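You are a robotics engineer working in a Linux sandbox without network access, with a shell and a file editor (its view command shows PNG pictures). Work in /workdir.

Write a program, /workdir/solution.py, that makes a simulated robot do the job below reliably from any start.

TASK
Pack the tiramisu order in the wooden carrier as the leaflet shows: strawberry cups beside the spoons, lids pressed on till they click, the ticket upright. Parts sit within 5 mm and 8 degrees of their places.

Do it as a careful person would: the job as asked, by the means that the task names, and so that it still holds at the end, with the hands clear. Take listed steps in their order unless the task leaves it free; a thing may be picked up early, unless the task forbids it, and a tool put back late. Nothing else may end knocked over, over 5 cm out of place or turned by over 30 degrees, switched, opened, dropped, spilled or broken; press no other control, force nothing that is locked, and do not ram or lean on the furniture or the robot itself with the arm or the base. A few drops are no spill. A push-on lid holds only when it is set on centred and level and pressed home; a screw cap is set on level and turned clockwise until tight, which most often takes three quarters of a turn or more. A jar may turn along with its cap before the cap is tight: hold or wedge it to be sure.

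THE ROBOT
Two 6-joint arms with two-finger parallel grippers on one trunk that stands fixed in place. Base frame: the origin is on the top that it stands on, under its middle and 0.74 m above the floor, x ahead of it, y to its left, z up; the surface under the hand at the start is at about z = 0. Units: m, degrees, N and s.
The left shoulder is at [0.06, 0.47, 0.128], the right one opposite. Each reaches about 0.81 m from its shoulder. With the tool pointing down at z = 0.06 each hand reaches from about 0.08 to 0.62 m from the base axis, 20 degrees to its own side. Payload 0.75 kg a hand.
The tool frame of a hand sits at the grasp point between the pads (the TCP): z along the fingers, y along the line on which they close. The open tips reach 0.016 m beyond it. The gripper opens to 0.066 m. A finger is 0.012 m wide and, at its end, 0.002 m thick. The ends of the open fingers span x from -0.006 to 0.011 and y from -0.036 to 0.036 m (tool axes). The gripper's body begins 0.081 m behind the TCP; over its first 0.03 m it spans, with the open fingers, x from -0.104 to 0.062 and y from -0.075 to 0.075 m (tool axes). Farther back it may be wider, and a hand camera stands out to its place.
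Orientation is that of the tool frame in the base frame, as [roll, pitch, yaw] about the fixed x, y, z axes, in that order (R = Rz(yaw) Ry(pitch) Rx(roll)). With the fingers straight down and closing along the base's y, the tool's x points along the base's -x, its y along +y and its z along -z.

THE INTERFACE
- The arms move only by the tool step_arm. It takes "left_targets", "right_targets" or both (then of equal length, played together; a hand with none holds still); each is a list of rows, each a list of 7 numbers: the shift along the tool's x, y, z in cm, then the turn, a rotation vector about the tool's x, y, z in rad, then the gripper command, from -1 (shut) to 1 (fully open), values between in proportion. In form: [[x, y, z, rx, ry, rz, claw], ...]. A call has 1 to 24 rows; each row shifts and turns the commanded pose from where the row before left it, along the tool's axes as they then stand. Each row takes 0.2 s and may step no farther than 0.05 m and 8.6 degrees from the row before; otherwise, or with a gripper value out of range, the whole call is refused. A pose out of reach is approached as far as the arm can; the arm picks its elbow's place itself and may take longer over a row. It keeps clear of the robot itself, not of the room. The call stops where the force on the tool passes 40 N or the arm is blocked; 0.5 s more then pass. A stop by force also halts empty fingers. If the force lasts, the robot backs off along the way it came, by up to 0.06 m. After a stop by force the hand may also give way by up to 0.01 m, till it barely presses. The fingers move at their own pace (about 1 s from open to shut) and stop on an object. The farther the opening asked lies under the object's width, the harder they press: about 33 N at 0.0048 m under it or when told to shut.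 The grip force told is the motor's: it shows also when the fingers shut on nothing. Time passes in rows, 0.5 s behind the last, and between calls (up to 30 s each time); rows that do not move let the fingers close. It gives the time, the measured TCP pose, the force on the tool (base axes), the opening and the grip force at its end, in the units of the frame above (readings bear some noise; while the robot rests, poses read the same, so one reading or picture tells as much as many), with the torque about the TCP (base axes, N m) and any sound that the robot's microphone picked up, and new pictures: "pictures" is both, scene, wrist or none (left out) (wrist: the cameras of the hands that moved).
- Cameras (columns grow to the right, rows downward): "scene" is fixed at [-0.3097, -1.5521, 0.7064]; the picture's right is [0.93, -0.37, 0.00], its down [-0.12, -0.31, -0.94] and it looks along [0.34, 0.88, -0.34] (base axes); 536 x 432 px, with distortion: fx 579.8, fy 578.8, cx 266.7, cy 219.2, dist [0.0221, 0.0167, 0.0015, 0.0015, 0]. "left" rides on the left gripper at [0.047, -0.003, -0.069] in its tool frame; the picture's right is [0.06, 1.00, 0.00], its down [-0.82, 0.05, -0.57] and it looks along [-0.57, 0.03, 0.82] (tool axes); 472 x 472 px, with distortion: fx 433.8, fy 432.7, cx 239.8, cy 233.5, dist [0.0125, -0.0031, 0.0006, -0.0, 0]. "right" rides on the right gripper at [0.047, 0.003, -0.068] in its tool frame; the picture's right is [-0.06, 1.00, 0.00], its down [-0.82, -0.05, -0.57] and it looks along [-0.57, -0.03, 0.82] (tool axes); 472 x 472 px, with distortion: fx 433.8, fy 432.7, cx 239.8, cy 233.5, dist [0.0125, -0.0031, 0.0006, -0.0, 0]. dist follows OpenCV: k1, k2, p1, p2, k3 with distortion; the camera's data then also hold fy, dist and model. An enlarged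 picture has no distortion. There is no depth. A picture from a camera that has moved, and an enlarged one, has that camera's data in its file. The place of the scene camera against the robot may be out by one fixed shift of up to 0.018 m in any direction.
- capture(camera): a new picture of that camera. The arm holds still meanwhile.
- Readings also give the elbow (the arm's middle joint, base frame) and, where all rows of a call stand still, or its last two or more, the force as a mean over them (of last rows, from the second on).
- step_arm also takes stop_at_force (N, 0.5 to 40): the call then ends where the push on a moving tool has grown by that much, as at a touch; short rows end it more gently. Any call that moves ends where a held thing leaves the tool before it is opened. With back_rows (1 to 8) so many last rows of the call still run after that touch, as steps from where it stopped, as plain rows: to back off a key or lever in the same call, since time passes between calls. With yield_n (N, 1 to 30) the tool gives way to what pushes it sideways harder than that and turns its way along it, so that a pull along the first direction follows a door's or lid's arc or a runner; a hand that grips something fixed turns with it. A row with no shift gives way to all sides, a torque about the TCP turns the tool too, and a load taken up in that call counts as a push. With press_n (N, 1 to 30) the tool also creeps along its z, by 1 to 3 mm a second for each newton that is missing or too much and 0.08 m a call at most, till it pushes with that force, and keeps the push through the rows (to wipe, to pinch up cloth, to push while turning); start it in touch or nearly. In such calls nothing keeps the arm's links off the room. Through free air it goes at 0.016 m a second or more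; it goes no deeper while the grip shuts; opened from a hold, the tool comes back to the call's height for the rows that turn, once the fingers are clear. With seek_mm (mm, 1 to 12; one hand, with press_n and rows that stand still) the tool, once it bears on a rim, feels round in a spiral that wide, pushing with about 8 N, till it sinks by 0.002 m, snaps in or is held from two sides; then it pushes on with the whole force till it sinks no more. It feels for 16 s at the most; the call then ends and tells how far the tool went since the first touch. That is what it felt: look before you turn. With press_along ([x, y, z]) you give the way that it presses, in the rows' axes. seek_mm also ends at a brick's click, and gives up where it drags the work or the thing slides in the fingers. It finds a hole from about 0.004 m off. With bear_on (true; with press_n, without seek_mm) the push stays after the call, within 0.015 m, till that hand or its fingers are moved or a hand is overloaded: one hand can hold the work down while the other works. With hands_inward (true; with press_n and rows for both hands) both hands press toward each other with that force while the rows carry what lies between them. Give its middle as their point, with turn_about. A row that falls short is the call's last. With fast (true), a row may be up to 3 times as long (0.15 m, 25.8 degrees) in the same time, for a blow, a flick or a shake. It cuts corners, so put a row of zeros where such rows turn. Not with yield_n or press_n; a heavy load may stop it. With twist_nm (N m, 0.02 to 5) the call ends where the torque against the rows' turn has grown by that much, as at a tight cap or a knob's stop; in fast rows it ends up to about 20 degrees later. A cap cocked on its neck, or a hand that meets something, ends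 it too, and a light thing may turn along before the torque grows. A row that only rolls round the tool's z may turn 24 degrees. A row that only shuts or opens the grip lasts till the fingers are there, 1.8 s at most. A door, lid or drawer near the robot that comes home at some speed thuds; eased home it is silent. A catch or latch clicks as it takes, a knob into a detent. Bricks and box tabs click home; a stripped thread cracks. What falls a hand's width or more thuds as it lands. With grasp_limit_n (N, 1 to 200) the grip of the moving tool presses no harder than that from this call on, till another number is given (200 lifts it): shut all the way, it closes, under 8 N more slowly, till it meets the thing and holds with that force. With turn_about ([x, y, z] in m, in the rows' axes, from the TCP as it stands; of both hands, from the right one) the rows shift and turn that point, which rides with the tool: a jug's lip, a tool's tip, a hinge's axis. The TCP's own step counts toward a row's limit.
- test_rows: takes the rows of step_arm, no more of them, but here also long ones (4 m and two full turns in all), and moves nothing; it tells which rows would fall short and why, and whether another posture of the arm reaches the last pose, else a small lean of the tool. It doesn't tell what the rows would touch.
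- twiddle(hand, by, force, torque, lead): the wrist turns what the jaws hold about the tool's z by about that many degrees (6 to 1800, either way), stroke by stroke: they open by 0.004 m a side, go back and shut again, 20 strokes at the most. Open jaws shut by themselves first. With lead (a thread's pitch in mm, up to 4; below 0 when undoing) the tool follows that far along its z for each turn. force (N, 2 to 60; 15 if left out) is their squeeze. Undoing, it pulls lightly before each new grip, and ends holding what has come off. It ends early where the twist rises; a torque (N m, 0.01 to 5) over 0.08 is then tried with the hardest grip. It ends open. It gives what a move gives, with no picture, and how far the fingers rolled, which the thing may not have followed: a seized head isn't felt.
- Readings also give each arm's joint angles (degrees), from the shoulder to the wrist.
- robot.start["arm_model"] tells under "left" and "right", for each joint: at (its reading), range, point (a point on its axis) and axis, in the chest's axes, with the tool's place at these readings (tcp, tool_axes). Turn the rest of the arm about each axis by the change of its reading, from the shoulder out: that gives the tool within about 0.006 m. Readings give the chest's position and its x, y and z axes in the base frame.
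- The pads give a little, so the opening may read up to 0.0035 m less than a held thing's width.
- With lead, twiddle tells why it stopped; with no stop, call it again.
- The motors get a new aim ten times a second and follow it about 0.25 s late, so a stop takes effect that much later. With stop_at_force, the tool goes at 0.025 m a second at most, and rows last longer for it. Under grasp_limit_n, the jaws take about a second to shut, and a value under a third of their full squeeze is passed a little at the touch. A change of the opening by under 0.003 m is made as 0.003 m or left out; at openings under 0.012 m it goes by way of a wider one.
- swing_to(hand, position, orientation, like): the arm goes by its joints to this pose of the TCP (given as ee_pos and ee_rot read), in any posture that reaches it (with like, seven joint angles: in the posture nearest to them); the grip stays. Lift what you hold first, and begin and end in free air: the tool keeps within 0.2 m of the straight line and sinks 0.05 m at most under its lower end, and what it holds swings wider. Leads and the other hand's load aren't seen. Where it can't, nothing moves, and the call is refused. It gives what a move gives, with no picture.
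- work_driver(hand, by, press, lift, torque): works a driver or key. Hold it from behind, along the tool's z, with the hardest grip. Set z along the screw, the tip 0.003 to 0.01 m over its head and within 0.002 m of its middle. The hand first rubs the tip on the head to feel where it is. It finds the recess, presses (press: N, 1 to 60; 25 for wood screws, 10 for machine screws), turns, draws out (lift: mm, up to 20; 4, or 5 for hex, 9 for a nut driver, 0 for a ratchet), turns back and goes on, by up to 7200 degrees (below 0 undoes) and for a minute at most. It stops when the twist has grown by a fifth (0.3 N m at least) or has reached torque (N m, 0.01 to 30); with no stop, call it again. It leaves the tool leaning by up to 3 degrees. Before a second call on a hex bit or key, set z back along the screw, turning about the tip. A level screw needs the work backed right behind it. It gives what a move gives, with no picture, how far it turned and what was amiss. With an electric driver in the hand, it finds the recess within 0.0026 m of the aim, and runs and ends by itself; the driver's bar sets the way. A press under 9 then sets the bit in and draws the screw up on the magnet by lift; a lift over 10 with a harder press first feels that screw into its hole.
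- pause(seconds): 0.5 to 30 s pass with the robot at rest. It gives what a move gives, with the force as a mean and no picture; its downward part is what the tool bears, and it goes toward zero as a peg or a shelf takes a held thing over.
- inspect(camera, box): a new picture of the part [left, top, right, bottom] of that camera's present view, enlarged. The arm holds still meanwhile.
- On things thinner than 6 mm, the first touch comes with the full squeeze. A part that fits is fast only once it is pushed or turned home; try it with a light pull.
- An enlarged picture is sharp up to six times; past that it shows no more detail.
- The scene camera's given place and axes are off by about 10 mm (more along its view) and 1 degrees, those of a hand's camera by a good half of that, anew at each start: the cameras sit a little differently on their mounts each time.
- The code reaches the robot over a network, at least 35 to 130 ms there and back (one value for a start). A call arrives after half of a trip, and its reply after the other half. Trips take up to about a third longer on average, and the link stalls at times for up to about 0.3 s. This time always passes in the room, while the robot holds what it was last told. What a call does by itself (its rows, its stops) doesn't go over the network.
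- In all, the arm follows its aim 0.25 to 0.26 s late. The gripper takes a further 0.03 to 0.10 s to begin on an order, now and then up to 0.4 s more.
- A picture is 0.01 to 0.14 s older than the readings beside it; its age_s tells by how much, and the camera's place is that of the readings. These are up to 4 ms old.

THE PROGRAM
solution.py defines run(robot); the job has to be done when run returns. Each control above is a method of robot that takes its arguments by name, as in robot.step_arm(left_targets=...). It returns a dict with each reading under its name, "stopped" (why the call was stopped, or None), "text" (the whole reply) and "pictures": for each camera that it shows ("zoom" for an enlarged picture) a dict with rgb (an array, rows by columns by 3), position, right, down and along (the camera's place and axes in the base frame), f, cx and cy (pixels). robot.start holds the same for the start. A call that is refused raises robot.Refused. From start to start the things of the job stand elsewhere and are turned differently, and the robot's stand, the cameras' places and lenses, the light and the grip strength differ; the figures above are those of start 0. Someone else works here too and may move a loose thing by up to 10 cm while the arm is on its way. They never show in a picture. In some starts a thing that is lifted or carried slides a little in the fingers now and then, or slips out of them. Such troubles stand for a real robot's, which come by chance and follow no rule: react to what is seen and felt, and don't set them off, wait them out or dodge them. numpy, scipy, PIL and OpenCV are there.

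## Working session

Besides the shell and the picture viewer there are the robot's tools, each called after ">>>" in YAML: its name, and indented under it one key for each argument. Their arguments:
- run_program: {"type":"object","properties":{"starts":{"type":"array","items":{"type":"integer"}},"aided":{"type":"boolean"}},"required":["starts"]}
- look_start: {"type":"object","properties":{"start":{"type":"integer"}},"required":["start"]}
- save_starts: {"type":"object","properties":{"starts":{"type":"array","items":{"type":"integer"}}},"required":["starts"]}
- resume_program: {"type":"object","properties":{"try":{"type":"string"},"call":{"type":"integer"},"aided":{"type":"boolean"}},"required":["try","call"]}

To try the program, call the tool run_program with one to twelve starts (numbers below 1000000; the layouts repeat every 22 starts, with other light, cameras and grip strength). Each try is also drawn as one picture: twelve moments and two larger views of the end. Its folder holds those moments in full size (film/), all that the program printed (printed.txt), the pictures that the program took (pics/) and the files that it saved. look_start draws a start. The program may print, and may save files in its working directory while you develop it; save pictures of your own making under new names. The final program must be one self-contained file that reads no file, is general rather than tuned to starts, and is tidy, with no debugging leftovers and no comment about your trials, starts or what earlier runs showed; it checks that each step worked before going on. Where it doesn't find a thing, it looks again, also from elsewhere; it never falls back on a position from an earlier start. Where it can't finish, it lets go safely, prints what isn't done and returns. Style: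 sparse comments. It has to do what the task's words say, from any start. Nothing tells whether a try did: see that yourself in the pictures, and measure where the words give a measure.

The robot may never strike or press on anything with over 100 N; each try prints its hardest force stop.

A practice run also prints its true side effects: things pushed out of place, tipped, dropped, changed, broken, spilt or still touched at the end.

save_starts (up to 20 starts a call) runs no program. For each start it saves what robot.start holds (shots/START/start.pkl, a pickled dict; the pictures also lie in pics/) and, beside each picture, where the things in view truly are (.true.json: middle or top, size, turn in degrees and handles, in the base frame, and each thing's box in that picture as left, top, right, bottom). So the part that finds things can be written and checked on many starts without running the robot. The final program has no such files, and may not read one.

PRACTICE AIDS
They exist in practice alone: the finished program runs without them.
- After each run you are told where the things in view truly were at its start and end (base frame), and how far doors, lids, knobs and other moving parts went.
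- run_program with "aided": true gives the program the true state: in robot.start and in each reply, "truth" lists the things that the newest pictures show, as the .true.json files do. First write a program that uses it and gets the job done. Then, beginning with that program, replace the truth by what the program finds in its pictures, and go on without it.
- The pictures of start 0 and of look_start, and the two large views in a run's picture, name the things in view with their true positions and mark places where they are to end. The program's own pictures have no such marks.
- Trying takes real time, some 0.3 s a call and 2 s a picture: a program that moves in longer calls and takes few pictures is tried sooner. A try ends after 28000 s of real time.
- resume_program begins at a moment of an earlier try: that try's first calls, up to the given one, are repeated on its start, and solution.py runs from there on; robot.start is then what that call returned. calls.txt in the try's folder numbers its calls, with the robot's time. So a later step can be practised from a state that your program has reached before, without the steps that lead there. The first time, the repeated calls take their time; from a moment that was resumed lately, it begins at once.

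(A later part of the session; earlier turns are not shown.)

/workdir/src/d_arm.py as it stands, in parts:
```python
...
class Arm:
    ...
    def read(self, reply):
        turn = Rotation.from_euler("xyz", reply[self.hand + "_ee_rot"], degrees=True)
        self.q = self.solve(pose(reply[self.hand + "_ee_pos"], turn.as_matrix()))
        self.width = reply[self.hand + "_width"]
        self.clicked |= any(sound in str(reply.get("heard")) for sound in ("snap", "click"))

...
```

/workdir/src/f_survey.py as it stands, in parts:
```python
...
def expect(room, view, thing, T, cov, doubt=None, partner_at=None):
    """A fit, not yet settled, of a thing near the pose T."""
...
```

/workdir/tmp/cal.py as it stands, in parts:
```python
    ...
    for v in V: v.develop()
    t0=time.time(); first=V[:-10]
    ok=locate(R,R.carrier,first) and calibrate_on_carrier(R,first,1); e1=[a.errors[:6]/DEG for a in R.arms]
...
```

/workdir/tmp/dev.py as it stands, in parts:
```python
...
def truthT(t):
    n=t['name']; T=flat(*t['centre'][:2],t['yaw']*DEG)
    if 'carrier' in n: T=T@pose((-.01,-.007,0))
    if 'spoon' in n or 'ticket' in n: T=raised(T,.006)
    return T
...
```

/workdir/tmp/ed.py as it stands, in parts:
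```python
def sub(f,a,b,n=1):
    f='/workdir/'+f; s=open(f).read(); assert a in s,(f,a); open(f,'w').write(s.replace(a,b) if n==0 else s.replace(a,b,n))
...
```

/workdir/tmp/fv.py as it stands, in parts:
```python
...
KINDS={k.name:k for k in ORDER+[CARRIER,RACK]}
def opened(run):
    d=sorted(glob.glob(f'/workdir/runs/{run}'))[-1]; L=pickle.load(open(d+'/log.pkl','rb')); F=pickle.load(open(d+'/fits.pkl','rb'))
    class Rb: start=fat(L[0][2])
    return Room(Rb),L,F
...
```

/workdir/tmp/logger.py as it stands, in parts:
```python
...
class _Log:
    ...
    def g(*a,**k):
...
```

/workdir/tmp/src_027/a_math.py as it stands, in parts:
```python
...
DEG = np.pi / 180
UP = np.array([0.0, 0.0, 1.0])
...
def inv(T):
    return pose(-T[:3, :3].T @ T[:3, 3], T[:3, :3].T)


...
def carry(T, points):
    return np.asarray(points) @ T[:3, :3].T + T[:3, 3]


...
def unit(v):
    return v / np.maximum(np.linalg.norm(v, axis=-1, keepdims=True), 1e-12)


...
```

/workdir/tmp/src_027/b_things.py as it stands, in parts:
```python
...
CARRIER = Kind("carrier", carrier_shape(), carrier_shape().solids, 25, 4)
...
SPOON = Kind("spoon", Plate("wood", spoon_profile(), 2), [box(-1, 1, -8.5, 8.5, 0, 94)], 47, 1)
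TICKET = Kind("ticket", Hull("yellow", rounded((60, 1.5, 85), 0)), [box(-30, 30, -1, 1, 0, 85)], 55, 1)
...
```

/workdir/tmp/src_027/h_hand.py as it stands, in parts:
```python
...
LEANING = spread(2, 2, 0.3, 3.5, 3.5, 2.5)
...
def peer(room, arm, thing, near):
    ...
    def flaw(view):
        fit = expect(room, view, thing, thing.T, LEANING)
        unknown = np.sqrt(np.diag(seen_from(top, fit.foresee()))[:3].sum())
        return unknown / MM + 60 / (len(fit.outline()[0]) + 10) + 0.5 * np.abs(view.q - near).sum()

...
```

```bash
cd /workdir && python3 - <<'E'
s=open('tmp/cal.py').read()
s=s.replace("    t0=time.time();","""    if '-p' in sys.argv:
        rng=np.random.default_rng(abs(hash(run))%1000); dq={a:rng.normal(size=6)*[1.3,.3,.3,3,2,2.5]*DEG for a in R.arms}
        for v in V: v.q=v.q-dq[v.arm]
    t0=time.time();""")
open('tmp/cal.py','w').write(s)
E
export OMP_NUM_THREADS=1; (python3 tmp/cal.py -p '021*' '023*' '027*' > tmp/cal1.txt 2>&1 &  python3 tmp/cal.py -p '024*' '020*' '018*' > tmp/cal2.txt 2>&1; wait); cat tmp/cal1.txt tmp/cal2.txt | cut -c1-220
```

```text
021_start1 22 True True True [] [] n [9, 7] minsup 0.77 rms [0.6 0.6 0.5] l [-0.3  0.   0.7 -1.8 -1.8 -7.2] r [-0.8 -0.2  0.2  2.9 -0.8  0.8] 15s
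021_start2 22 True True True [] [] n [9, 6] minsup 0.72 rms [0.5 0.6 0.3] l [-1.1 -0.2  0.1 -1.4  2.3  3.2] r [ 0.3 -0.3  0.7  1.4 -0.7 -0.3] 23s
021_start7 22 True True True [] [] n [9, 7] minsup 0.79 rms [0.6 0.4 0.3] l [-0.9  0.3 -0.6  2.  -3.3  3.4] r [ 1.9  0.3  0.  -0.5 -1.7  3.8] 17s
021_start8 22 True True True [] [] n [9, 7] minsup 0.83 rms [0.6 0.6 0.5] l [ 1.4  0.6  0.  -2.1 -1.6 -1.5] r [ 0.9  0.3 -0.4 -4.9  2.6 -0.4] 16s
023_start10 22 True True True [] [] n [8, 8] minsup 0.83 rms [0.5 0.5 0.7] l [-1.   0.2 -0.4 -0.1 -2.6  2.5] r [-2.1 -0.   0.5 -1.8  1.6 -0.2] 17s
023_start13 22 True True True [] [] n [8, 7] minsup 0.83 rms [0.5 0.5 0.4] l [-0.4  0.5 -0.2  0.2 -1.1  4.4] r [-2.4  0.1  0.5  0.7  0.7 -0.5] 15s
023_start16 22 True True True [] [] n [9, 7] minsup 0.82 rms [0.4 0.5 0.3] l [ 0.6 -0.5  0.4  1.1  1.7 -1.8] r [ 0.2  0.2  0.1  3.8 -2.8 -6.9] 15s
023_start17 22 True True True [] [] n [7, 7] minsup 0.78 rms [0.6 0.6 0.4] l [ 0.2 -0.  -0.6 -9.2 -2.2  1.1] r [ 0.1 -0.2  0.5 -3.1  1.9 -3.5] 14s
023_start18 22 True True True [] [] n [7, 8] minsup 0.74 rms [0.4 0.7 0.6] l [-1.4 -0.6 -0.2  0.7  2.5 -5.9] r [-2.6  0.3 -0.  -6.2 -1.3 -1. ] 15s
023_start24 22 True True True [] [] n [9, 8] minsup 0.80 rms [0.6 0.4 0.5] l [-1.8  0.   0.1  1.2  1.8 -0.1] r [-2.  -0.3  0.   2.8  1.  -6. ] 12s
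027_start21 22 True True True [] [] n [9, 7] minsup 0.76 rms [0.7 0.6 0.5] l [0.5 0.6 0.5 2.7 2.8 6.9] r [ 1.9  1.  -0.5 -6.5 -2.3 -7. ] 14s
027_start22 22 True True True [] [] n [9, 5] minsup 0.79 rms [0.6 0.5 0.3] l [ 1.1  0.9 -0.4 -1.2  1.8 -4.5] r [-0.2  0.3  0.1  1.8  2.3  1.9] 14s
027_start25 22 True True True [] [] n [8, 8] minsup 0.75 rms [0.5 0.3 0.4] l [-0.5  0.1 -0.1 -1.4 -4.3 -3.5] r [ 0.3  0.5 -0.4 -5.5  2.6 -2.1] 15s
027_start33 22 True True True [] [] n [9, 7] minsup 0.77 rms [0.6 0.7 0.6] l [ 0.9  0.3 -0.9 -1.1  3.3 -7.7] r [ 1.8 -0.  -0.2  3.2  1.5 -3.7] 13s
027_start34 22 True True True [] [] n [9, 7] minsup 0.81 rms [0.6 0.4 0.2] l [ 0.8  0.1 -0.7  6.  -2.9 -2.8] r [-2.9  0.  -0.9  6.1 -1.8 -1.3] 13s
027_start39 22 True True True [] [] n [7, 7] minsup 0.72 rms [0.4 0.6 0.2] l [ 1.9  0.1 -0.4 -1.3 -2.8  8. ] r [ 0.4  0.1 -0.   2.   1.9 -0.8] 14s
027_start40 22 True True True [] [] n [8, 9] minsup 0.82 rms [0.5 0.5 0.4] l [-0.9 -0.2 -0.1  0.9  1.4  0.5] r [ 0.6  0.2 -0.5  0.8 -5.1  0.5] 13s
027_start41 22 True True True [] [] n [9, 7] minsup 0.72 rms [0.6 0.8 0.5] l [ 0.8 -0.1  0.1 -4.   5.3  2.6] r [ 3.8 -0.1 -0.4 -5.9 -1.5  2.3] 15s
024_start10 22 True True True [] [] n [8, 8] minsup 0.81 rms [0.6 0.5 0.6] l [-1.5 -0.4 -0.   2.1 -4.2 -0.7] r [ 1.2  0.   0.1  0.8 -0.1  0. ] 15s
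024_start11 22 True True True [] [] n [9, 7] minsup 0.85 rms [0.8 0.6 0.7] l [ 0.9 -0.3 -0.4 -3.5  5.9 -0.3] r [ 2.3 -0.2 -0.9  0.3 -3.2 -1.1] 15s
024_start12 22 True True True [] [] n [9, 7] minsup 0.84 rms [0.5 0.5 0.4] l [ 1.   0.3 -0.  -3.2 -1.4 -0.6] r [-1.3 -0.2 -0.3  3.6  0.1 -1.8] 19s
024_start14 22 True True True [] [] n [8, 7] minsup 0.71 rms [0.6 0.4 0.4] l [-1.  -0.   0.8  4.8  0.   1.8] r [ 0.4 -0.1 -0.3 -6.3 -3.4 -4.8] 22s
024_start15 22 True True True [] [] n [8, 7] minsup 0.76 rms [0.4 0.5 0.5] l [-0.1 -0.1  0.3 -3.2 -3.1 -0.9] r [ 1.7  0.7  0.1 -4.   1.  -3. ] 19s
024_start19 22 True True True [] [] n [9, 7] minsup 0.76 rms [0.7 0.6 0.4] l [ 2.5  0.2 -0.2 -2.5 -2.   1.2] r [ 1.2  0.8  0.  -8.9 -0.1  4. ] 17s
024_start20 22 True True True [] [] n [7, 8] minsup 0.84 rms [0.6 0.4 0.3] l [-3.9  0.1  0.3  3.1  3.6 -0.2] r [-0.7 -0.3  0.2  2.2  0.3  2.8] 13s
024_start9 22 True True True [] [] n [9, 7] minsup 0.72 rms [0.5 0.6 0.4] l [ 0.7 -0.1  0.8 -2.2 -3.2 -1.9] r [-0.9 -0.1 -0.5 -1.3  0.7 -2. ] 14s
020_start1 22 True True True [] [] n [9, 8] minsup 0.75 rms [0.5 0.6 0.5] l [ 0.6 -0.5 -0.3  2.9 -0.  -0.6] r [-0.6 -0.8  0.4  4.7  0.6 -1.7] 11s
020_start2 22 True True True [] [] n [9, 7] minsup 0.75 rms [0.5 0.5 0.3] l [-3.5 -0.4  0.4 -0.9 -1.2  0.8] r [-0.4  0.1 -0.2  4.   6.2 -1.1] 14s
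020_start5 22 True True True [] [] n [9, 7] minsup 0.83 rms [0.4 0.3 0.4] l [-0.7 -0.4  0.3 -0.8 -5.2  3.9] r [ 1.3  0.7 -0.9 -3.  -0.9 -1.4] 11s
020_start7 22 True True True [] [] n [9, 7] minsup 0.77 rms [0.6 0.3 0.4] l [-0.6  0.  -1.   5.1  0.2  3.9] r [-0.3 -0.4  0.1  0.3 -3.9  1. ] 12s
018_start0 22 True True True [] [] n [9, 7] minsup 0.78 rms [0.5 0.5 0.4] l [-3.4 -0.7 -0.4 -0.1 -0.5 -3. ] r [-0.4 -0.3 -0.2 -3.3 -4.3 -4. ] 12s
018_start3 22 True True True [] [] n [8, 8] minsup 0.76 rms [0.4 0.4 0.3] l [-2.3  0.6  0.4  8.6 -1.3 -4.8] r [-1.5  0.3 -1.1 -4.9 -0.8  2.2] 13s
```

```bash
cd /workdir && python3 - <<'E'
import sys; sys.path.insert(0,'tmp')
from ed import *
sub('src/h_hand.py','''        fit = expect(room, view, thing, thing.T, LEANING)
        unknown =''','''        fit = expect(room, view, thing, thing.T, LEANING)
        fit.behind.append((CARRIER.solids, inv(view.camera) @ room.carrier.T, thing.kind is SPOON))
        unknown =''')
E
grep -n "def hides" -A22 src/b_shapes.py; python3 tmp/fin.py '027*' | cut -c1-250; W=220 bash tmp/o.sh 027_start22 596 665;  W=220 bash tmp/o.sh 027_start33 555 612
```

```text
13:def hides(solids, eye, points, margin=0.0, beyond=False):
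14-    """Which sight lines from the eye to the points, or on beyond them, pass through any of the boxes."""
15-    ray = np.ascontiguousarray((points - eye).T)
16-    t = (np.array(solids) + [[-margin], [margin]] - eye)[..., None] / np.where(np.abs(ray) < 1e-9, 1e-9, ray)
17-    enter, leave = t.min(1).max(1), t.max(1).min(1)
18-    return ((enter < leave) & (leave > 0) & (beyond | (enter < 1))).any(0)
19-
20-
21-def circle(radius, z, count, centre=(0, 0)):
22-    angle = np.arange(count) * 2 * np.pi / count
23-    radial = np.c_[np.cos(angle), np.sin(angle), np.zeros(count)]
24-    return np.r_[centre, z] + radius * radial, radial, np.cross(UP, radial)
25-
26-
27-class Blocks:
28-    """A thing made of boxes, with slots and round holes in their tops."""
29-
30-    def __init__(self, tint, solids, slots=(), holes=(), pitch=4 * MM):
31-        self.tint, self.solids, self.rows = tint, solids, []
32-        for solid in solids:
33-            for axis, side in itertools.product(range(3), (0, 1)):
34-                if axis == 2 or solid[1, 2] - solid[0, 2] > 4 * MM:  # the walls of a sheet blur with its top
35-                    self.add_face(solid, axis, side, pitch, CREASE, 1)
027_start21 ice0 -0,-1 z17 y-180 t0; pot0 -0,-0 z60 y-1 t0; str0 -1,-2 z35 y0 t0; str1 0,-2 z35 y0 t0; cof0 2,-2 z35 y0 t0; cof1 -1,1 z35 y0 t0; lid0 -1,-2 z66 y0 t0; lid1 0,-2 z66 y0 t0; lid2 2,-2 z66 y0 t0; lid3 -1,1 z66 y0 t0; spo0 -1,1 z55 y0 t1;
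027_start22 ice0 2,1 z17 y0 t0; pot0 0,0 z60 y-179 t0; str0 0,1 z35 y0 t0; str1 -0,-1 z35 y0 t0; cof0 -2,-2 z35 y0 t0; cof1 -0,2 z35 y0 t0; lid0 0,1 z66 y0 t0; lid1 -0,-1 z66 y0 t0; lid2 -2,-2 z66 y0 t0; lid3 -0,2 z66 y0 t0; spo0 -1,2 z55 y1 t0; spo1
027_start25 ice0 1,-1 z17 y-180 t0; pot0 1,-1 z60 y179 t0; str0 1,-3 z35 y0 t0; str1 0,-1 z35 y0 t0; cof0 0,1 z35 y0 t0; cof1 1,2 z35 y0 t0; lid0 1,-3 z66 y0 t0; lid1 0,-1 z66 y0 t0; lid2 0,1 z66 y0 t0; lid3 1,2 z66 y0 t0; spo0 -0,3 z55 y0 t5; spo1 1
027_start33 ice0 2,0 z17 y0 t0; pot0 -0,-1 z60 y0 t0; str0 1,-1 z35 y0 t0; str1 0,-2 z35 y0 t0; cof0 -1,-0 z35 y0 t0; cof1 0,1 z35 y0 t0; lid0 1,-1 z66 y0 t0; lid1 0,-2 z66 y0 t0; lid2 -1,-0 z66 y0 t0; lid3 0,1 z66 y0 t0; spo0 1,2 z55 y0 t3; spo1 0,-
027_start34 ice0 -0,1 z17 y0 t0; pot0 -0,-0 z60 y0 t0; str0 1,-0 z35 y0 t0; str1 1,-1 z35 y0 t0; cof0 -1,-2 z35 y0 t0; cof1 1,0 z35 y0 t0; lid0 1,-0 z66 y0 t0; lid1 1,-1 z66 y0 t0; lid2 -1,-2 z66 y0 t0; lid3 1,0 z66 y0 t0; spo0 -1,2 z55 y0 t3; spo1 -
027_start39 ice0 1,0 z17 y-180 t0; pot0 0,0 z60 y-180 t0; str0 -1,0 z35 y0 t0; str1 0,-2 z35 y0 t0; cof0 -0,1 z35 y0 t0; cof1 -0,0 z35 y0 t0; lid0 -1,0 z66 y0 t0; lid1 0,-2 z66 y0 t0; lid2 -0,1 z66 y0 t0; lid3 -0,0 z66 y0 t0; spo3 -0,2 z55 y-4 t1; sp
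027_start40 ice0 1,0 z17 y-180 t0; pot0 -0,-1 z60 y0 t0; str0 -1,-1 z35 y0 t0; str1 0,-1 z35 y0 t0; cof0 -1,-0 z35 y0 t0; cof1 1,-2 z35 y0 t0; lid0 -1,-1 z66 y0 t0; lid1 0,-1 z66 y0 t0; lid2 -1,-0 z66 y0 t0; lid3 1,-2 z66 y0 t0; spo0 -1,4 z55 y1 t6; 
027_start41 ice0 -1,0 z94 y-180 t1
 596 856 fit#332 r carrie OK 0.93/0.93 202 [-0.2 0.3 -0.2 0 0 0] tru [-0.8 1.4 -0.3] y1 t0
 599 858 fit#333 r carrie OK 0.85/0.85 113 [0.1 1.1 -0.2 0 0 -0.1] tru [0.1 1.2 -0.2] y0 t0
 599 858 fit#334 r carrie OK 0.85/0.85 113 [0.1 1.1 -0.1 0 0 -0.1] tru [0.1 1.2 -0.1] y0 t0
 599 858 fit#335 r carrie OK 0.85/0.85 113 [0.1 1.1 -0.1 0 0 -0.1] tru [0.1 1.2 -0.1] y0 t0
 599 858 fit#336 l carrie BAD 0.00/0.00 0 [0.0 0 0 0 0 0] tru [-0.6 1.3 0] y1 t0
 599 858 fit#337 r spoon OK 0.64/0.64 30 [-0.2 16.9 0.8 9.2 0 0] tru [8.9 2.2 0] y-1 t2
 609 869 descend gate 32: 48.8/16.6 42.0/2.7 39.6/0.4 35.7/1.4 33.0/0.5 30.4/1.5 29.7/4.6 29.4/3.2 29.1/2.7 29.3/1.1!4 29.0/1.7!5 [0.3 0.2 -0.3]
 610 870 lower -> False
 612 870 fit#338 r carrie OK 0.94/0.94 160 [-0.2 -0.2 -0.2 0 0 0] tru [-0.8 1.4 -0.2] y0 t0
 612 870 fit#339 l carrie BAD 0.71/0.71 17 [-1.0 -0.5 0.1 0 0.1 0] tru [-1.1 2.3 0.1] y0 t0
 612 870 fit#340 r spoon BAD 0.55/0.55 26 [0.0 26.4 -0.1 13.4 0 0] tru [26.0 1.4 -4.0] y-0 t12
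 612 870 fit#341 r spoon BAD 0.50/0.50 23 [0 26.7 0.6 14.5 0 0] tru [25.4 1.4 -3.5] y-0 t12
 629 888 descend gate 32: 42.0/5.5 38.7/1.6 38.0/1.6 37.1/1.1 37.5/0.5 42.4/2.4!3 32.7/1.6 32.1/1.2 29.7/0.2 29.0/0.4 29.1/0.7 29.4/1.4 28.8/2.9 28.6/2.7 28.4/0.5 28.3/0.7!3 28.0/1.6!4 27.4/3.6!5 [0.3 0.5 0.2]
 630 890 lower -> False
 632 890 fit#342 r carrie OK 0.88/0.88 136 [-0.1 -0.2 -0.2 0 0 0] tru [-0.8 1.4 -0.3] y1 t0
 632 890 fit#343 l carrie BAD 0.70/0.70 16 [-1.0 -0.3 0.2 0 0.1 0] tru [-1.0 2.3 0.1] y0 t0
 632 890 fit#344 r spoon BAD 0.47/0.47 20 [0 22.7 1.1 10.7 0 0] tru [25.9 1.4 -3.4] y-0 t16
 632 890 fit#345 r spoon BAD 0.56/0.56 23 [0 23.2 3.0 12.3 0 0] tru [25.1 1.4 -1.8] y-0 t16
 643 901 descend gate 32: 41.7/5.0 31.5/3.0 32.9/2.4 30.4/1.0 27.4/1.4 27.4/1.0 27.8/0.9 26.2/2.7 25.6/3.7 25.6/2.9 25.4/1.4!4 25.4/1.1!6 [0.1 -0.1 0.1]
 644 903 lower -> False
 647 908 fit#346 r carrie OK 0.97/0.97 229 [0.1 -0.3 -0.5 0 0 -0.1] tru [-1.1 1.3 -0.5] y0 t0
 650 910 fit#347 r carrie OK 0.96/0.96 226 [-0.1 -0.3 -0.4 0 0 -0.1] tru [-1.1 1.4 -0.4] y0 t0
 650 910 fit#348 l carrie BAD 0.95/0.95 18 [-1.0 -0.3 0.2 0 0.1 0] tru [-1.2 2.4 0.2] y0 t0
 650 910 fit#349 r spoon BAD 0.12/0.31 10 [0 14.1 0.1 6.7 0 0] tru [23.0 1.5 -5.8] y-1 t18
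 650 910 fit#350 r spoon OK 0.87/0.87 81 [-0.2 -29.6 7.5 -18.5 0 0] tru [-0.4 1.5 -0.4] y-1 t18
 572 812 descend gate 32: 46.6/0.9 44.1/1.8 38.9/0.9 34.5/2.3 35.0/1.6 36.7/0.9 35.9/0.5 36.1/0.8 36.6/0.7 37.1/0.6 37.1/1.7 36.3/1.0 34.3/0.7 36.4/0.5 32.8/0.7 32.7/0.6 32.7/0.4!3 31.5/5.7!3 31.8/2.5!5 [0.2 0.2 -0.4]
 573 813 lower -> False
 575 813 fit#320 r carrie OK 0.97/0.97 232 [-0.4 0.1 0.7 0 0 0] tru [-0.5 3.9 0.7] y1 t0
 575 813 fit#321 l carrie OK 0.80/0.80 32 [0.3 -0.8 -0.1 -0.1 0 0] tru [-1.3 3.3 -0.1] y1 t0
 575 813 fit#322 r spoon OK 0.92/0.92 85 [-0.1 -2.1 1.0 -1.5 0 0] tru [1.2 4.6 1.3] y-0 t2
 589 827 descend gate 32: 45.7/2.6 40.1/0.6 38.6/0.7 34.4/0.6 33.7/0.7 34.0/0.7 36.5/1.1 35.2/1.5 36.0/1.7 39.2/0.4 33.1/1.5 32.9/0.4 32.9/0.4 32.8/0.9!3 32.5/1.7!4 [0.1 0.3 0.2]
 590 829 lower -> False
 592 829 fit#323 r carrie OK 0.97/0.97 233 [-0.2 0.3 0.5 0 0 -0.1] tru [-0.2 3.9 0.5] y1 t0
 592 829 fit#324 l carrie OK 0.81/0.81 30 [0.1 -0.8 -0.1 -0.1 0 0] tru [-1.2 3.6 -0.1] y1 t0
 592 829 fit#325 r spoon OK 0.88/0.88 81 [-0.1 -1.4 0.4 -1.1 0 0] tru [1.0 4.7 1.3] y1 t2
 607 844 descend gate 32: 42.8/2.9 40.4/0.8 37.2/0.5 35.2/1.2 33.3/0.7 30.4/0.4 23.4/0.7!-3 17.7/1.8!-4 13.4/1.0 8.3/0.7 1.2/0.5 1.0/1.4 0.7/2.1 0.9/1.9 0.9/1.4 0.6/3.3 [0.5 0.5 0.3]
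 609 844 fit#326 r carrie OK 0.96/0.96 215 [0 -0.2 0.9 0 0.1 0] tru [-0.5 3.8 0.9] y1 t0
 609 844 fit#327 l carrie OK 0.88/0.88 37 [0.2 -0.4 -0.2 0 0 0] tru [-0.8 3.6 -0.2] y1 t0
 609 844 fit#328 r spoon OK 0.92/0.92 45 [0 -3.4 -0.2 -2.2 0 0] tru [1.1 3.7 1.2] y1 t3
 609 844 lower -> True
 612 848 check spoon 
 612 848 fit#329 r carrie OK 0.96/0.96 223 [-0.2 -0.1 1.0 0 0.1 0] tru [-0.5 3.9 0.9] y1 t0
 612 848 fit#330 r spoon OK 0.91/0.91 71 [0 -0.1 0 -2.5 1.0 0.1] tru [1.6 4.8 0.7] y1 t3
 612 848 pack spoon 
```

View /workdir/runs/027_start33/film.png

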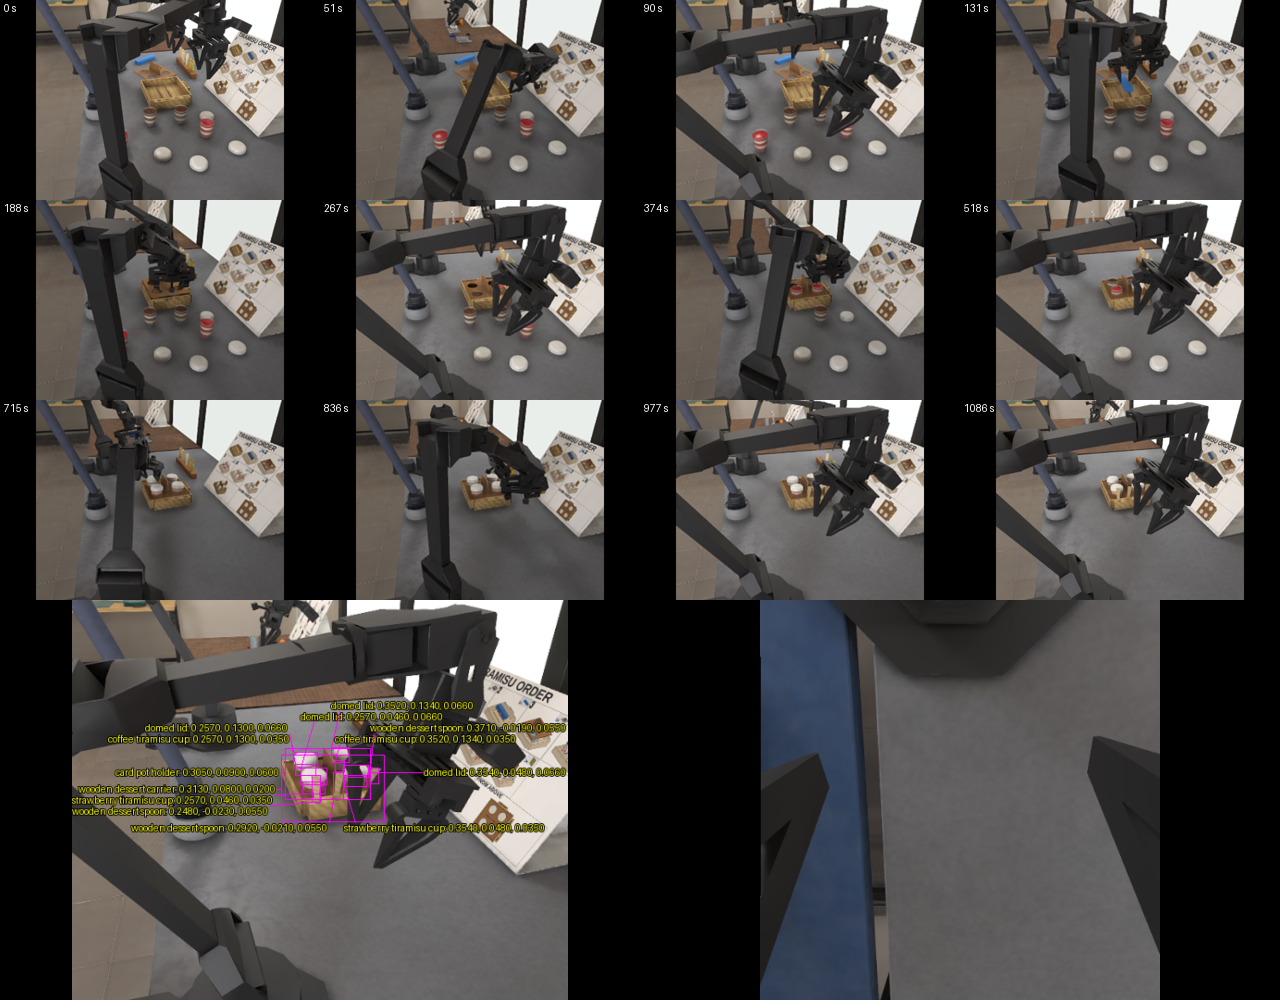

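```bash
cd /workdir && python3 tmp/fv.py 027_start22 337 340 345 350
```

```text
337 spoon 0.64 30 [-0.23 16.87  0.8   9.16  0.03  0.  ] [1.12 0.94 2.35 1.74 0.42 0.43]
340 spoon 0.55 26 [ 0.01 26.39 -0.14 13.42  0.    0.02] [0.7  0.68 2.28 1.54 0.4  0.4 ]
345 spoon 0.56 23 [-0.03 23.17  3.04 12.29  0.01  0.  ] [0.75 0.99 2.44 2.38 0.4  0.4 ]
350 spoon 0.87 81 [ -0.19 -29.64   7.52 -18.53  -0.01  -0.02] [0.85 0.28 0.48 0.3  0.38 0.38]
```

View /workdir/tmp/m.png

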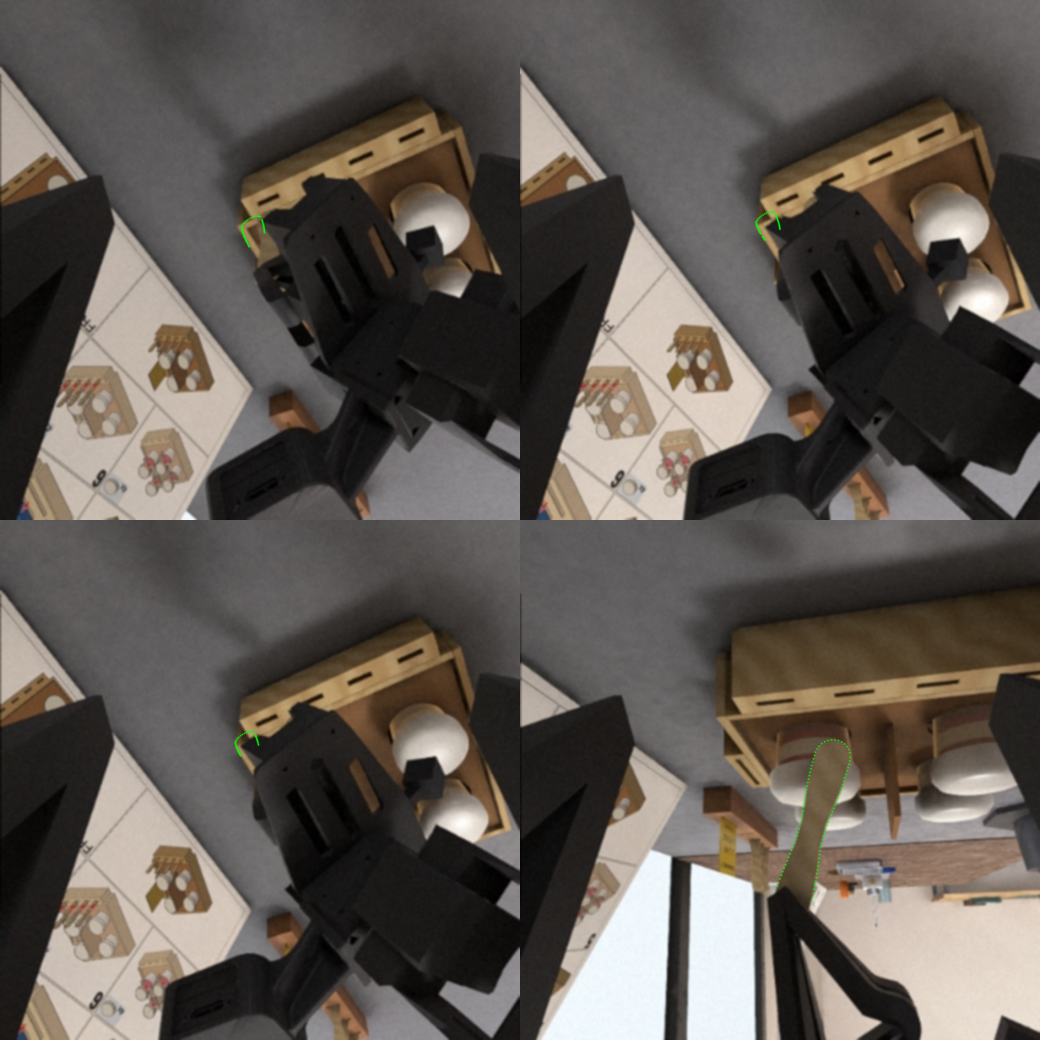

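```bash
cd /workdir && cat > tmp/side.py <<'E'
exec(open('/workdir/tmp/fv.py').read().split("if __name__")[0])
rows=[]
for d in sorted(glob.glob('runs/02[47]*/fits.pkl')):
    run=d.split('/')[1]; R,L,F=opened(run)
    for n,f in enumerate(F):
        if f['kind'] not in('spoon','ticket') or n<3: continue
        # side fit in align: preceded (same call index) by a carrier fit of the same hand, and a carrier fit of other hand
        prev=[g for g in F[max(0,n-7):n] if abs(g['i']-f['i'])<=1 and g['kind']=='carrier']
        if not ({g['hand'] for g in prev}=={'left','right'}): continue
        c=[g for g in prev if g['hand']==f['hand'] and g['i']==f['i']]
        if not c or f['width']<0.03: continue
        c=max(c,key=lambda g:g['support'])
        tr=L[f['i']][2].get('truth'); tr=tr['things'] if isinstance(tr,dict) else tr
        k=KINDS[f['kind']]; rel=inv(c['M'])@f['M']; relg=inv(c['M'])@f['guess']; mid=UP*(0.047 if k is SPOON else 0.0425)
        ct=[t for t in tr if 'carrier' in t['name']]; 
        if not ct: continue
        C=truthT(ct[0]); cand=[carry(inv(C),np.array(t['centre'])) for t in tr if f['kind'] in t['name']]
        if not cand: continue
        p=min(cand,key=lambda p:np.linalg.norm(p-carry(relg,mid)))
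        eye=inv(f['M'])[:3,3]; el=np.arcsin(unit(eye-mid)[2])/DEG; az=np.arctan2(abs(eye[1]),abs(eye[0]))/DEG
        if k is TICKET: az=90-az
        e=(carry(rel,mid)-p)*1e3; eg=(carry(relg,mid)-p)*1e3
        print(run[:11],n,f['kind'][:3],'OK ' if f['good'] else 'BAD','%.2f %3d el %3.0f az %3.0f h %3.0f'%(f['support'],f['count'],el,az,rel[2,3]*1e3),e.round(1),eg.round(1))
E
python3 tmp/side.py > tmp/side.txt; wc -l tmp/side.txt; awk '$12>40' tmp/side.txt | sort -k6,6n | head -120
```

```text
190 tmp/side.txt
024_start19 402 spo BAD 0.00   0 el  28 az  16 h  56 [ 0.3  7.1 -6.8] [ 0.3  7.1 -6.7]
027_start22 349 spo BAD 0.12  10 el  13 az  11 h  57 [ 0.4 23.4 -5.3] [ 0.4 14.7 -5.1]
027_start22 344 spo BAD 0.47  20 el  61 az  14 h  51 [ 0.6 25.8 -3.2] [ 0.6 11.8 -3.3]
027_start22 341 spo BAD 0.50  23 el  61 az   7 h  50 [ 0.5 25.2 -3.2] [ 0.6 10.3 -2. ]
027_start22 345 spo BAD 0.56  23 el  61 az  11 h  52 [ 0.6 25.  -1.5] [ 0.6 11.8 -3.3]
027_start22 340 spo BAD 0.55  26 el  61 az   9 h  49 [ 0.5 25.8 -3.7] [ 0.6 10.3 -2. ]
024_start19 340 spo BAD 0.28  28 el  29 az   4 h  47 [-0.4 -2.1 -3.1] [-0.4 -6.3 -1.1]
024_start19 344 spo BAD 0.31  30 el  29 az   4 h  50 [-0.3 -3.  -1.2] [-0.3 -5.9 -1.7]
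027_start22 337 spo OK  0.64  30 el  60 az  15 h  57 [-0.5  8.1  0.2] [-0.4 -1.3 -0. ]
024_start10 374 spo OK  0.80  35 el  28 az  73 h  57 [-0.1 -0.9 -0.3] [-0.5 -1.2 -0.5]
024_start15 368 tic OK  0.60  38 el  44 az  61 h  55 [-1.6 -0.7  1.3] [ 1.1 -0.6  2.9]
024_start19 335 spo BAD 0.39  38 el  28 az   4 h  56 [-0.3 -1.5 -0.1] [-0.2 -6.  -0.5]
027_start25 365 spo OK  0.88  43 el  13 az  82 h  49 [ 0.2 -1.4  1.3] [-0.7 -1.6  1. ]
024_start11 346 spo BAD 0.48  44 el  29 az  17 h  52 [-0.7  0.8 -4.8] [-0.8 -0.6 -3.4]
027_start40 337 spo OK  0.71  47 el  57 az  73 h  53 [-0.1 -1.3  0.8] [ 0.3 -1.4  1.1]
024_start10 340 spo OK  0.83  50 el  58 az  71 h  55 [ 0.6 -0.8  0.8] [ 0.9 -0.6  1. ]
027_start25 378 spo OK  0.96  51 el  13 az  77 h  54 [ 0.4 -1.2  1. ] [-0.7 -1.5  0.7]
027_start40 324 spo OK  0.66  52 el  57 az  62 h  58 [ 0.3 -0.4  1.4] [ 0.4 -0.3  1.9]
024_start20 343 spo OK  0.69  53 el  56 az  57 h  55 [ 0.7 -1.1  0.5] [ 0.6 -1.3  0.5]
024_start11 380 tic OK  0.78  54 el  32 az  23 h  49 [-0.5  1.2  1.2] [ 2.5  1.7 -0. ]
024_start15 341 spo OK  0.95  54 el  12 az   6 h  56 [0.5 0.5 0. ] [ 0.5 -0.6 -0.1]
024_start11 410 tic OK  0.98  55 el  19 az  37 h  46 [-1.2  0.9  0.9] [ 4.5  1.  -2.3]
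024_start11 389 tic OK  0.78  56 el  33 az  37 h  55 [-1.1  0.7  1.3] [ 3.3  1.  -1. ]
027_start21 336 spo OK  0.64  56 el  29 az   6 h  50 [ 0.1 -0.5  0.1] [ 0.1 -0.5  1. ]
027_start39 396 spo OK  0.78  56 el  57 az  70 h  52 [ 0.3 -0.5 -0.7] [ 0.  -0.9 -1. ]
024_start11 402 tic OK  0.86  57 el  21 az  37 h  56 [-0.2  1.   1.5] [ 5.5  1.2 -1.9]
024_start9 318 spo OK  0.71  57 el  43 az  72 h  51 [ 0.7 -1.2 -0.8] [ 0.4 -1.5  0.6]
027_start25 348 spo OK  0.90  57 el  28 az  72 h  55 [ 0.4 -0.4  1.3] [-0.2 -0.6  1.4]
024_start11 406 tic OK  0.94  58 el  17 az  38 h  52 [-0.7  1.4  0.6] [ 5.   1.5 -1.5]
024_start9 332 spo OK  0.74  59 el  42 az  74 h  57 [0.5 0.7 2.8] [-0.1  0.9  1.7]
027_start25 392 tic OK  0.87  59 el  31 az  34 h  48 [-1.2 -1.1  0.2] [-2.1 -1.2 -0. ]
027_start34 358 tic OK  0.94  59 el  31 az  33 h  45 [ 0.9 -0.6  0.4] [ 1.3 -0.5  0.3]
024_start11 397 tic OK  0.91  60 el  32 az  38 h  51 [-0.2  0.2  0.1] [ 4.8  1.8 -1.1]
027_start25 327 spo OK  0.85  60 el  57 az  77 h  57 [ 0.5 -0.2  2.5] [-0.4 -0.1  2.7]
024_start19 406 spo OK  0.76  63 el  31 az  12 h  58 [-0.4 -1.5 -4.3] [-0.5  7.2 -7.5]
024_start19 423 spo OK  0.72  63 el  29 az  47 h  56 [ 0.3 -0.3  0.6] [0.4 0.2 0.4]
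024_start20 330 spo OK  0.73  63 el  28 az  74 h  56 [ 0.5 -1.   1.3] [ 0.2 -1.2  1.2]
027_start21 313 spo OK  0.69  63 el  28 az  15 h  53 [0.7 0.1 0.8] [ 0.7 -0.6  2.3]
027_start39 383 spo OK  0.89  63 el  57 az  75 h  51 [ 0.1 -0.2  0.4] [-0.6 -0.1  0.6]
024_start11 384 tic OK  0.93  64 el  30 az  23 h  51 [-0.4 -0.3 -0.8] [ 2.4  0.9 -0.8]
024_start11 393 tic OK  0.93  65 el  32 az  38 h  51 [ 0.4 -0.4 -0.4] [ 4.4  1.2 -1.2]
024_start14 321 spo OK  0.85  66 el  11 az   6 h  57 [0.1 0.6 0.8] [0.1 2.1 0.4]
024_start9 346 spo OK  0.82  66 el  44 az  74 h  55 [ 0.3 -0.4  1.2] [-0.   0.   0.6]
027_start39 327 spo OK  0.78  66 el  12 az  80 h  55 [ 0.6 -0.6  0.3] [ 0.9 -0.7 -0. ]
024_start10 357 spo OK  0.79  68 el  12 az  78 h  55 [-0.4 -0.5  0.4] [-0.7 -0.8 -0.2]
024_start15 327 spo OK  1.00  69 el  27 az  18 h  57 [-0.5 -0.   0.1] [-0.4  1.1  0. ]
027_start22 380 spo OK  0.77  69 el  29 az  30 h  55 [-0.3 -0.9  0.6] [-0.4 -1.   0.3]
024_start10 327 spo OK  0.85  71 el  12 az  86 h  56 [-0.1 -0.3  1.7] [-0.3 -0.4  1.7]
024_start11 375 tic OK  1.00  71 el  29 az  24 h  54 [0.  0.8 0. ] [-0.3  0.9 -1.8]
024_start12 387 tic OK  0.92  71 el  31 az  33 h  53 [ 0.9 -0.3  0.5] [ 0.3 -0.4  0.6]
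024_start19 462 tic OK  0.99  71 el  29 az  35 h  50 [-0.5 -0.1  0.4] [-2.7 -0.1  3.4]
027_start22 390 tic OK  0.96  71 el  29 az  21 h  55 [ 0.4 -0.4  0.6] [ 0.6 -0.4  1.3]
027_start21 333 spo OK  0.82  72 el  28 az   6 h  57 [ 0.3 -0.4  0.7] [ 0.3 -1.2  2.1]
027_start34 355 tic OK  0.92  72 el  29 az  33 h  56 [ 0.6 -0.3  0.5] [ 0.1 -0.1 -0.5]
027_start40 355 spo OK  0.82  73 el  12 az  81 h  56 [-0.7 -1.1  0.8] [-0.4 -1.1  1.3]
024_start12 379 tic OK  0.94  74 el  30 az  34 h  54 [ 1.  -0.4  0.4] [ 0.6 -0.4  0.4]
024_start14 377 tic OK  0.97  74 el  28 az  57 h  55 [-1.  -0.8  0.4] [-3.3 -1.1  1.8]
024_start19 458 tic OK  1.00  74 el  27 az  36 h  53 [-0.7 -0.4  0.2] [-3.2 -0.1  3.3]
024_start20 317 spo OK  0.88  74 el  28 az  79 h  57 [ 1.3 -0.8  0.8] [ 1.  -0.8  0.8]
024_start20 358 spo OK  0.86  74 el  57 az  50 h  54 [-0.2 -0.9  0.7] [-0.6 -1.2  0.9]
027_start25 389 tic OK  0.96  74 el  30 az  34 h  55 [ 1.1 -0.3  1. ] [ 0.9 -0.1  1.5]
024_start12 383 tic OK  0.99  75 el  31 az  33 h  52 [1. 0. 1.] [ 0.7 -0.   1. ]
024_start19 381 spo OK  0.89  75 el  29 az   0 h  47 [-0.4 -0.5 -0.6] [-0.3  8.1 -3.5]
027_start21 356 tic OK  0.97  75 el  30 az  32 h  55 [ 0.6 -0.5  0.5] [ 0.5 -0.5  0.9]
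027_start33 365 tic OK  0.99  75 el  29 az  24 h  56 [ 0.4 -0.   0.9] [1.3 0.1 0.8]
024_start19 376 spo OK  0.90  76 el  28 az   0 h  49 [-0.5 -0.4  0.3] [-0.4  6.9 -2.8]
024_start20 371 tic OK  1.00  76 el  28 az  58 h  56 [ 0.8 -0.   0.2] [ 0.3 -0.2  0.5]
027_start21 346 spo OK  0.88  76 el  28 az   2 h  56 [ 0.2 -0.6  0.7] [ 0.2 -1.2  2.7]
027_start39 354 spo OK  0.85  76 el  12 az  81 h  57 [ 0.1 -0.8  0.2] [ 0.  -0.9 -0. ]
027_start39 407 tic OK  0.93  76 el  27 az  32 h  54 [ 0.6 -0.5  0.9] [ 0.1 -0.4  0.7]
024_start10 389 tic OK  1.00  77 el  30 az  53 h  53 [ 1.1 -0.1  1.1] [0.7 0.1 1.6]
024_start19 392 spo OK  0.95  77 el  29 az  15 h  53 [-0.1  0.8  0. ] [ 0.1  7.8 -4.1]
024_start19 397 spo OK  0.95  77 el  29 az  16 h  45 [-0.7  0.3 -0.4] [-0.6  8.4 -5. ]
027_start21 323 spo OK  0.86  77 el  28 az  11 h  54 [0.4 0.4 0.8] [ 0.4 -0.3  4.6]
027_start40 366 tic OK  0.97  77 el  29 az  33 h  55 [ 0.5 -0.6  0.9] [ 0.  -0.5  1. ]
024_start12 335 spo OK  0.91  78 el  11 az  37 h  57 [0.4 0.  0.5] [0.2 0.7 0. ]
024_start12 339 spo OK  0.92  79 el  15 az  39 h  49 [0.6 0.  0.8] [ 0.5 -0.8  0.7]
024_start12 352 spo OK  0.91  79 el  12 az  26 h  55 [ 0.1 -0.2  0.3] [-0.1  0.5 -0.4]
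024_start12 366 spo OK  0.94  79 el  28 az  14 h  56 [-0.6  0.6 -0. ] [-0.5  0.6  0.7]
024_start19 371 spo OK  0.94  79 el  27 az   2 h  57 [-0.5  0.1  0.2] [-0.5  6.7 -2.6]
027_start40 369 tic OK  1.00  79 el  29 az  33 h  57 [ 0.5 -0.1  1. ] [1.1 0.1 0.8]
024_start19 387 spo OK  0.99  81 el  25 az  16 h  61 [0.3 0.1 0.2] [ 0.7  6.3 -4.9]
024_start19 411 spo OK  1.00  81 el  28 az  15 h  56 [-0.8 -0.7 -0.6] [-0.6  8.9 -5.3]
027_start22 350 spo OK  0.87  81 el   8 az  10 h  64 [ 0.1  0.  -0. ] [ 0.4 14.7 -5.1]
027_start22 370 spo OK  0.90  81 el  28 az  18 h  55 [-0.6 -0.1  0.1] [-0.6 -0.6 -0.9]
027_start33 325 spo OK  0.88  81 el  12 az   8 h  51 [-0.  -0.4  0.8] [0.1 0.1 0.4]
027_start40 311 spo OK  0.94  81 el  11 az  88 h  58 [ 0.3 -0.8  2. ] [ 0.8 -0.9  1.9]
024_start19 439 spo OK  0.94  82 el  28 az   7 h  54 [-0.3  0.9  1.2] [-0.2 -4.2  1.1]
027_start39 342 spo OK  0.94  82 el  15 az  25 h  55 [ 0. -0.  0.] [-0.   0.4 -0.9]
024_start15 355 spo OK  0.92  83 el  11 az   5 h  57 [1.  1.1 0.9] [1.  3.7 0.4]
027_start22 360 spo OK  0.92  83 el  28 az  21 h  57 [0.8 0.2 0.8] [0.9 0.7 0. ]
027_start34 345 spo OK  1.00  83 el  27 az  15 h  58 [-0.3  0.1  0.5] [-0.2 -0.  -0.6]
024_start14 363 spo OK  0.95  84 el  28 az  11 h  56 [ 0.3 -0.6  0.6] [ 0.3 -0.   1.3]
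024_start19 444 spo OK  0.97  84 el  27 az   7 h  53 [-0.7  0.   0.2] [-0.6 -3.1 -0.7]
024_start9 372 tic OK  0.98  84 el  13 az   1 h  55 [0.6 0.  0.6] [ 4.4 -0.7  3.6]
027_start34 332 spo OK  1.00  84 el  27 az  19 h  58 [-0.4  0.6  0.3] [-0.3  0.2 -1. ]
027_start34 335 spo OK  1.00  84 el  28 az  20 h  50 [0.1 0.2 0.6] [0.2 0.2 0. ]
027_start33 322 spo OK  0.92  85 el  11 az   8 h  54 [0.2 0.1 0.6] [ 0.2  0.9 -0.4]
027_start33 345 spo OK  1.00  85 el  26 az  18 h  60 [-0.5  0.7 -0.2] [-0.5 -0.4 -2.5]
027_start39 371 spo OK  1.00  85 el  28 az  21 h  57 [ 0.8  0.5 -0. ] [ 0.8  0.8 -0.3]
024_start12 322 spo OK  0.96  86 el  13 az  32 h  54 [ 0.2 -0.5  0. ] [ 0.4 -1.1 -1.4]
024_start11 333 spo OK  0.97  87 el  13 az   5 h  55 [-0.2  0.3  0.3] [-0.1  0.3 -2.8]
024_start11 361 spo OK  0.99  87 el  27 az  28 h  55 [-0.3  0.3  0.5] [-0.1  0.  -3.2]
024_start19 357 spo OK  0.99  87 el  27 az   2 h  56 [-0.3 -0.4  0.5] [-0.3 -2.7  0.5]
024_start9 359 spo OK  1.00  87 el  13 az  60 h  54 [ 1. -2. -0.] [ 0.1 -3.1  1. ]
024_start11 319 spo OK  0.96  88 el  12 az   9 h  55 [0.4 0.1 0.2] [ 0.5 -1.1 -3.4]
027_start33 335 spo OK  0.97  88 el  28 az  21 h  52 [-0.3  0.   0.5] [-0.3 -0.   0.3]
027_start33 355 spo OK  1.00  88 el  27 az  27 h  61 [-0.9  0.3  0.5] [-0.9  0.5 -2.8]
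027_start34 322 spo OK  0.99  88 el  28 az  24 h  55 [-0.4  0.3 -0. ] [-0.3  0.3 -1.3]
024_start14 349 spo OK  0.97  89 el  27 az  15 h  57 [0.1 0.8 0.8] [0.1 3.  0.6]
024_start14 335 spo OK  0.95  90 el   9 az   2 h  65 [-0.2 -0.2  0.7] [-0.2  1.9  0.2]
027_start34 312 spo OK  0.97  91 el   9 az   2 h  62 [ 0.7 -0.5  0.5] [ 0.7  0.9 -1.3]
024_start15 313 spo OK  1.00  92 el  28 az  16 h  58 [-0.6  0.3  0.8] [-0.6  1.4  0.2]
027_start33 319 spo OK  0.99  92 el  11 az   9 h  55 [0.4 0.6 0.6] [ 0.4  0.3 -0.1]
```

```bash
cd /workdir && cat tmp/fin.py; python3 tmp/fin.py '02[0-7]*' | sed -e 's/ice0.*lid3[^;]*;//' | cut -c1-200
```

```text
# final poses of parts in the carrier's frame, from the aided log's last sightings
exec(open('/workdir/tmp/dev.py').read())
for run in sys.argv[1:]:
  for d in sorted(glob.glob('/workdir/runs/'+run)):
    L=pickle.load(open(d+'/log.pkl','rb')); got={}
    for n,k,r in L:
        tr=r.get('truth')
        if tr and r['pictures']:
            tr=tr['things'] if isinstance(tr,dict) else tr
            for t in tr:
                if 'carrier' in t['name']: C=truthT(t)
            for t in tr:
                p=carry(inv(C),t['centre'])*1e3
                for kind in (ICE,HOLDER,STRAWBERRY,COFFEE,LID,SPOON,TICKET):
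                    if NAMES[kind.name] in t['name']:
                        for i,s in enumerate(seats(kind)):
                            if np.hypot(*(p[:2]-s[:2,3]*1e3))<12: got[kind.name[:3]+str(i)]='%.0f,%.0f z%.0f y%.0f t%s'%(*(p[:2]-s[:2,3]*1e3),p[2],wrap((t['yaw']*DEG-yaw_of(C))*(0 if kind.round else 1))/DEG,t['tilt'])
    print(d[14:],'; '.join(k+' '+v for k,v in got.items()))
020_start1  spo0 -0,1 z55 y1 t3; spo1 0,1 z55 y0 t1; spo2 1,-4 z55 y0 t6; spo3 1,-0 z99 y0 t1; tic0 1,-2 z63 y0 t0
020_start2 ice0 0,1 z17 y-1 t0; pot0 -0,-1 z60 y0 t0; str0 -4,4 z51 y0 t61; cof0 1,0 z35 y0 t0; cof1 -7,-4 z49 y0 t46
020_start5  spo0 0,3 z55 y-180 t6; spo1 1,2 z55 y-180 t3; spo2 0,2 z55 y-180 t3; spo3 1,-1 z55 y-180 t2; tic0 1,0 z63 y0 t0
020_start7 ice0 1,-0 z17 y-180 t0; pot0 1,-8 z75 y-180 t1
021_start1  spo0 0,2 z55 y0 t6; spo1 0,-1 z55 y1 t0; spo2 -1,-1 z55 y1 t1; spo3 1,2 z55 y0 t1; tic0 -0,3 z62 y0 t5
021_start2 ice0 1,1 z17 y0 t0; pot0 -0,0 z60 y0 t0; str0 -0,1 z35 y0 t0; str1 -1,-1 z35 y0 t0; cof0 -1,-2 z35 y0 t0; cof1 1,-1 z35 y0 t0; lid0 -0,1 z66 y0 t0; lid1 -1,-1 z66 y0 t0; lid2 -1,-2 z66 y0 t
021_start7  spo0 0,-1 z55 y0 t0; spo1 0,1 z55 y0 t0; spo2 -0,-3 z55 y-1 t3; spo3 -1,1 z55 y0 t2; tic0 2,1 z63 y0 t0
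021_start8 ice0 -1,0 z17 y-180 t0; pot0 -1,0 z60 y0 t0; str0 1,1 z35 y0 t0; str1 0,-2 z35 y0 t0; cof0 -2,-1 z35 y0 t0; cof1 -3,-2 z35 y0 t0; lid0 1,1 z66 y0 t0; lid1 0,-2 z66 y0 t0; lid2 -2,-1 z66 y0 Traceback (most recent call last):
  File "/workdir/tmp/fin.py", line 5, in <module>
    L=pickle.load(open(d+'/log.pkl','rb')); got={}
                  ~~~~^^^^^^^^^^^^^^^^^^^
FileNotFoundError: [Errno 2] No such file or directory: '/workdir/runs/022_start2/log.pkl'
```

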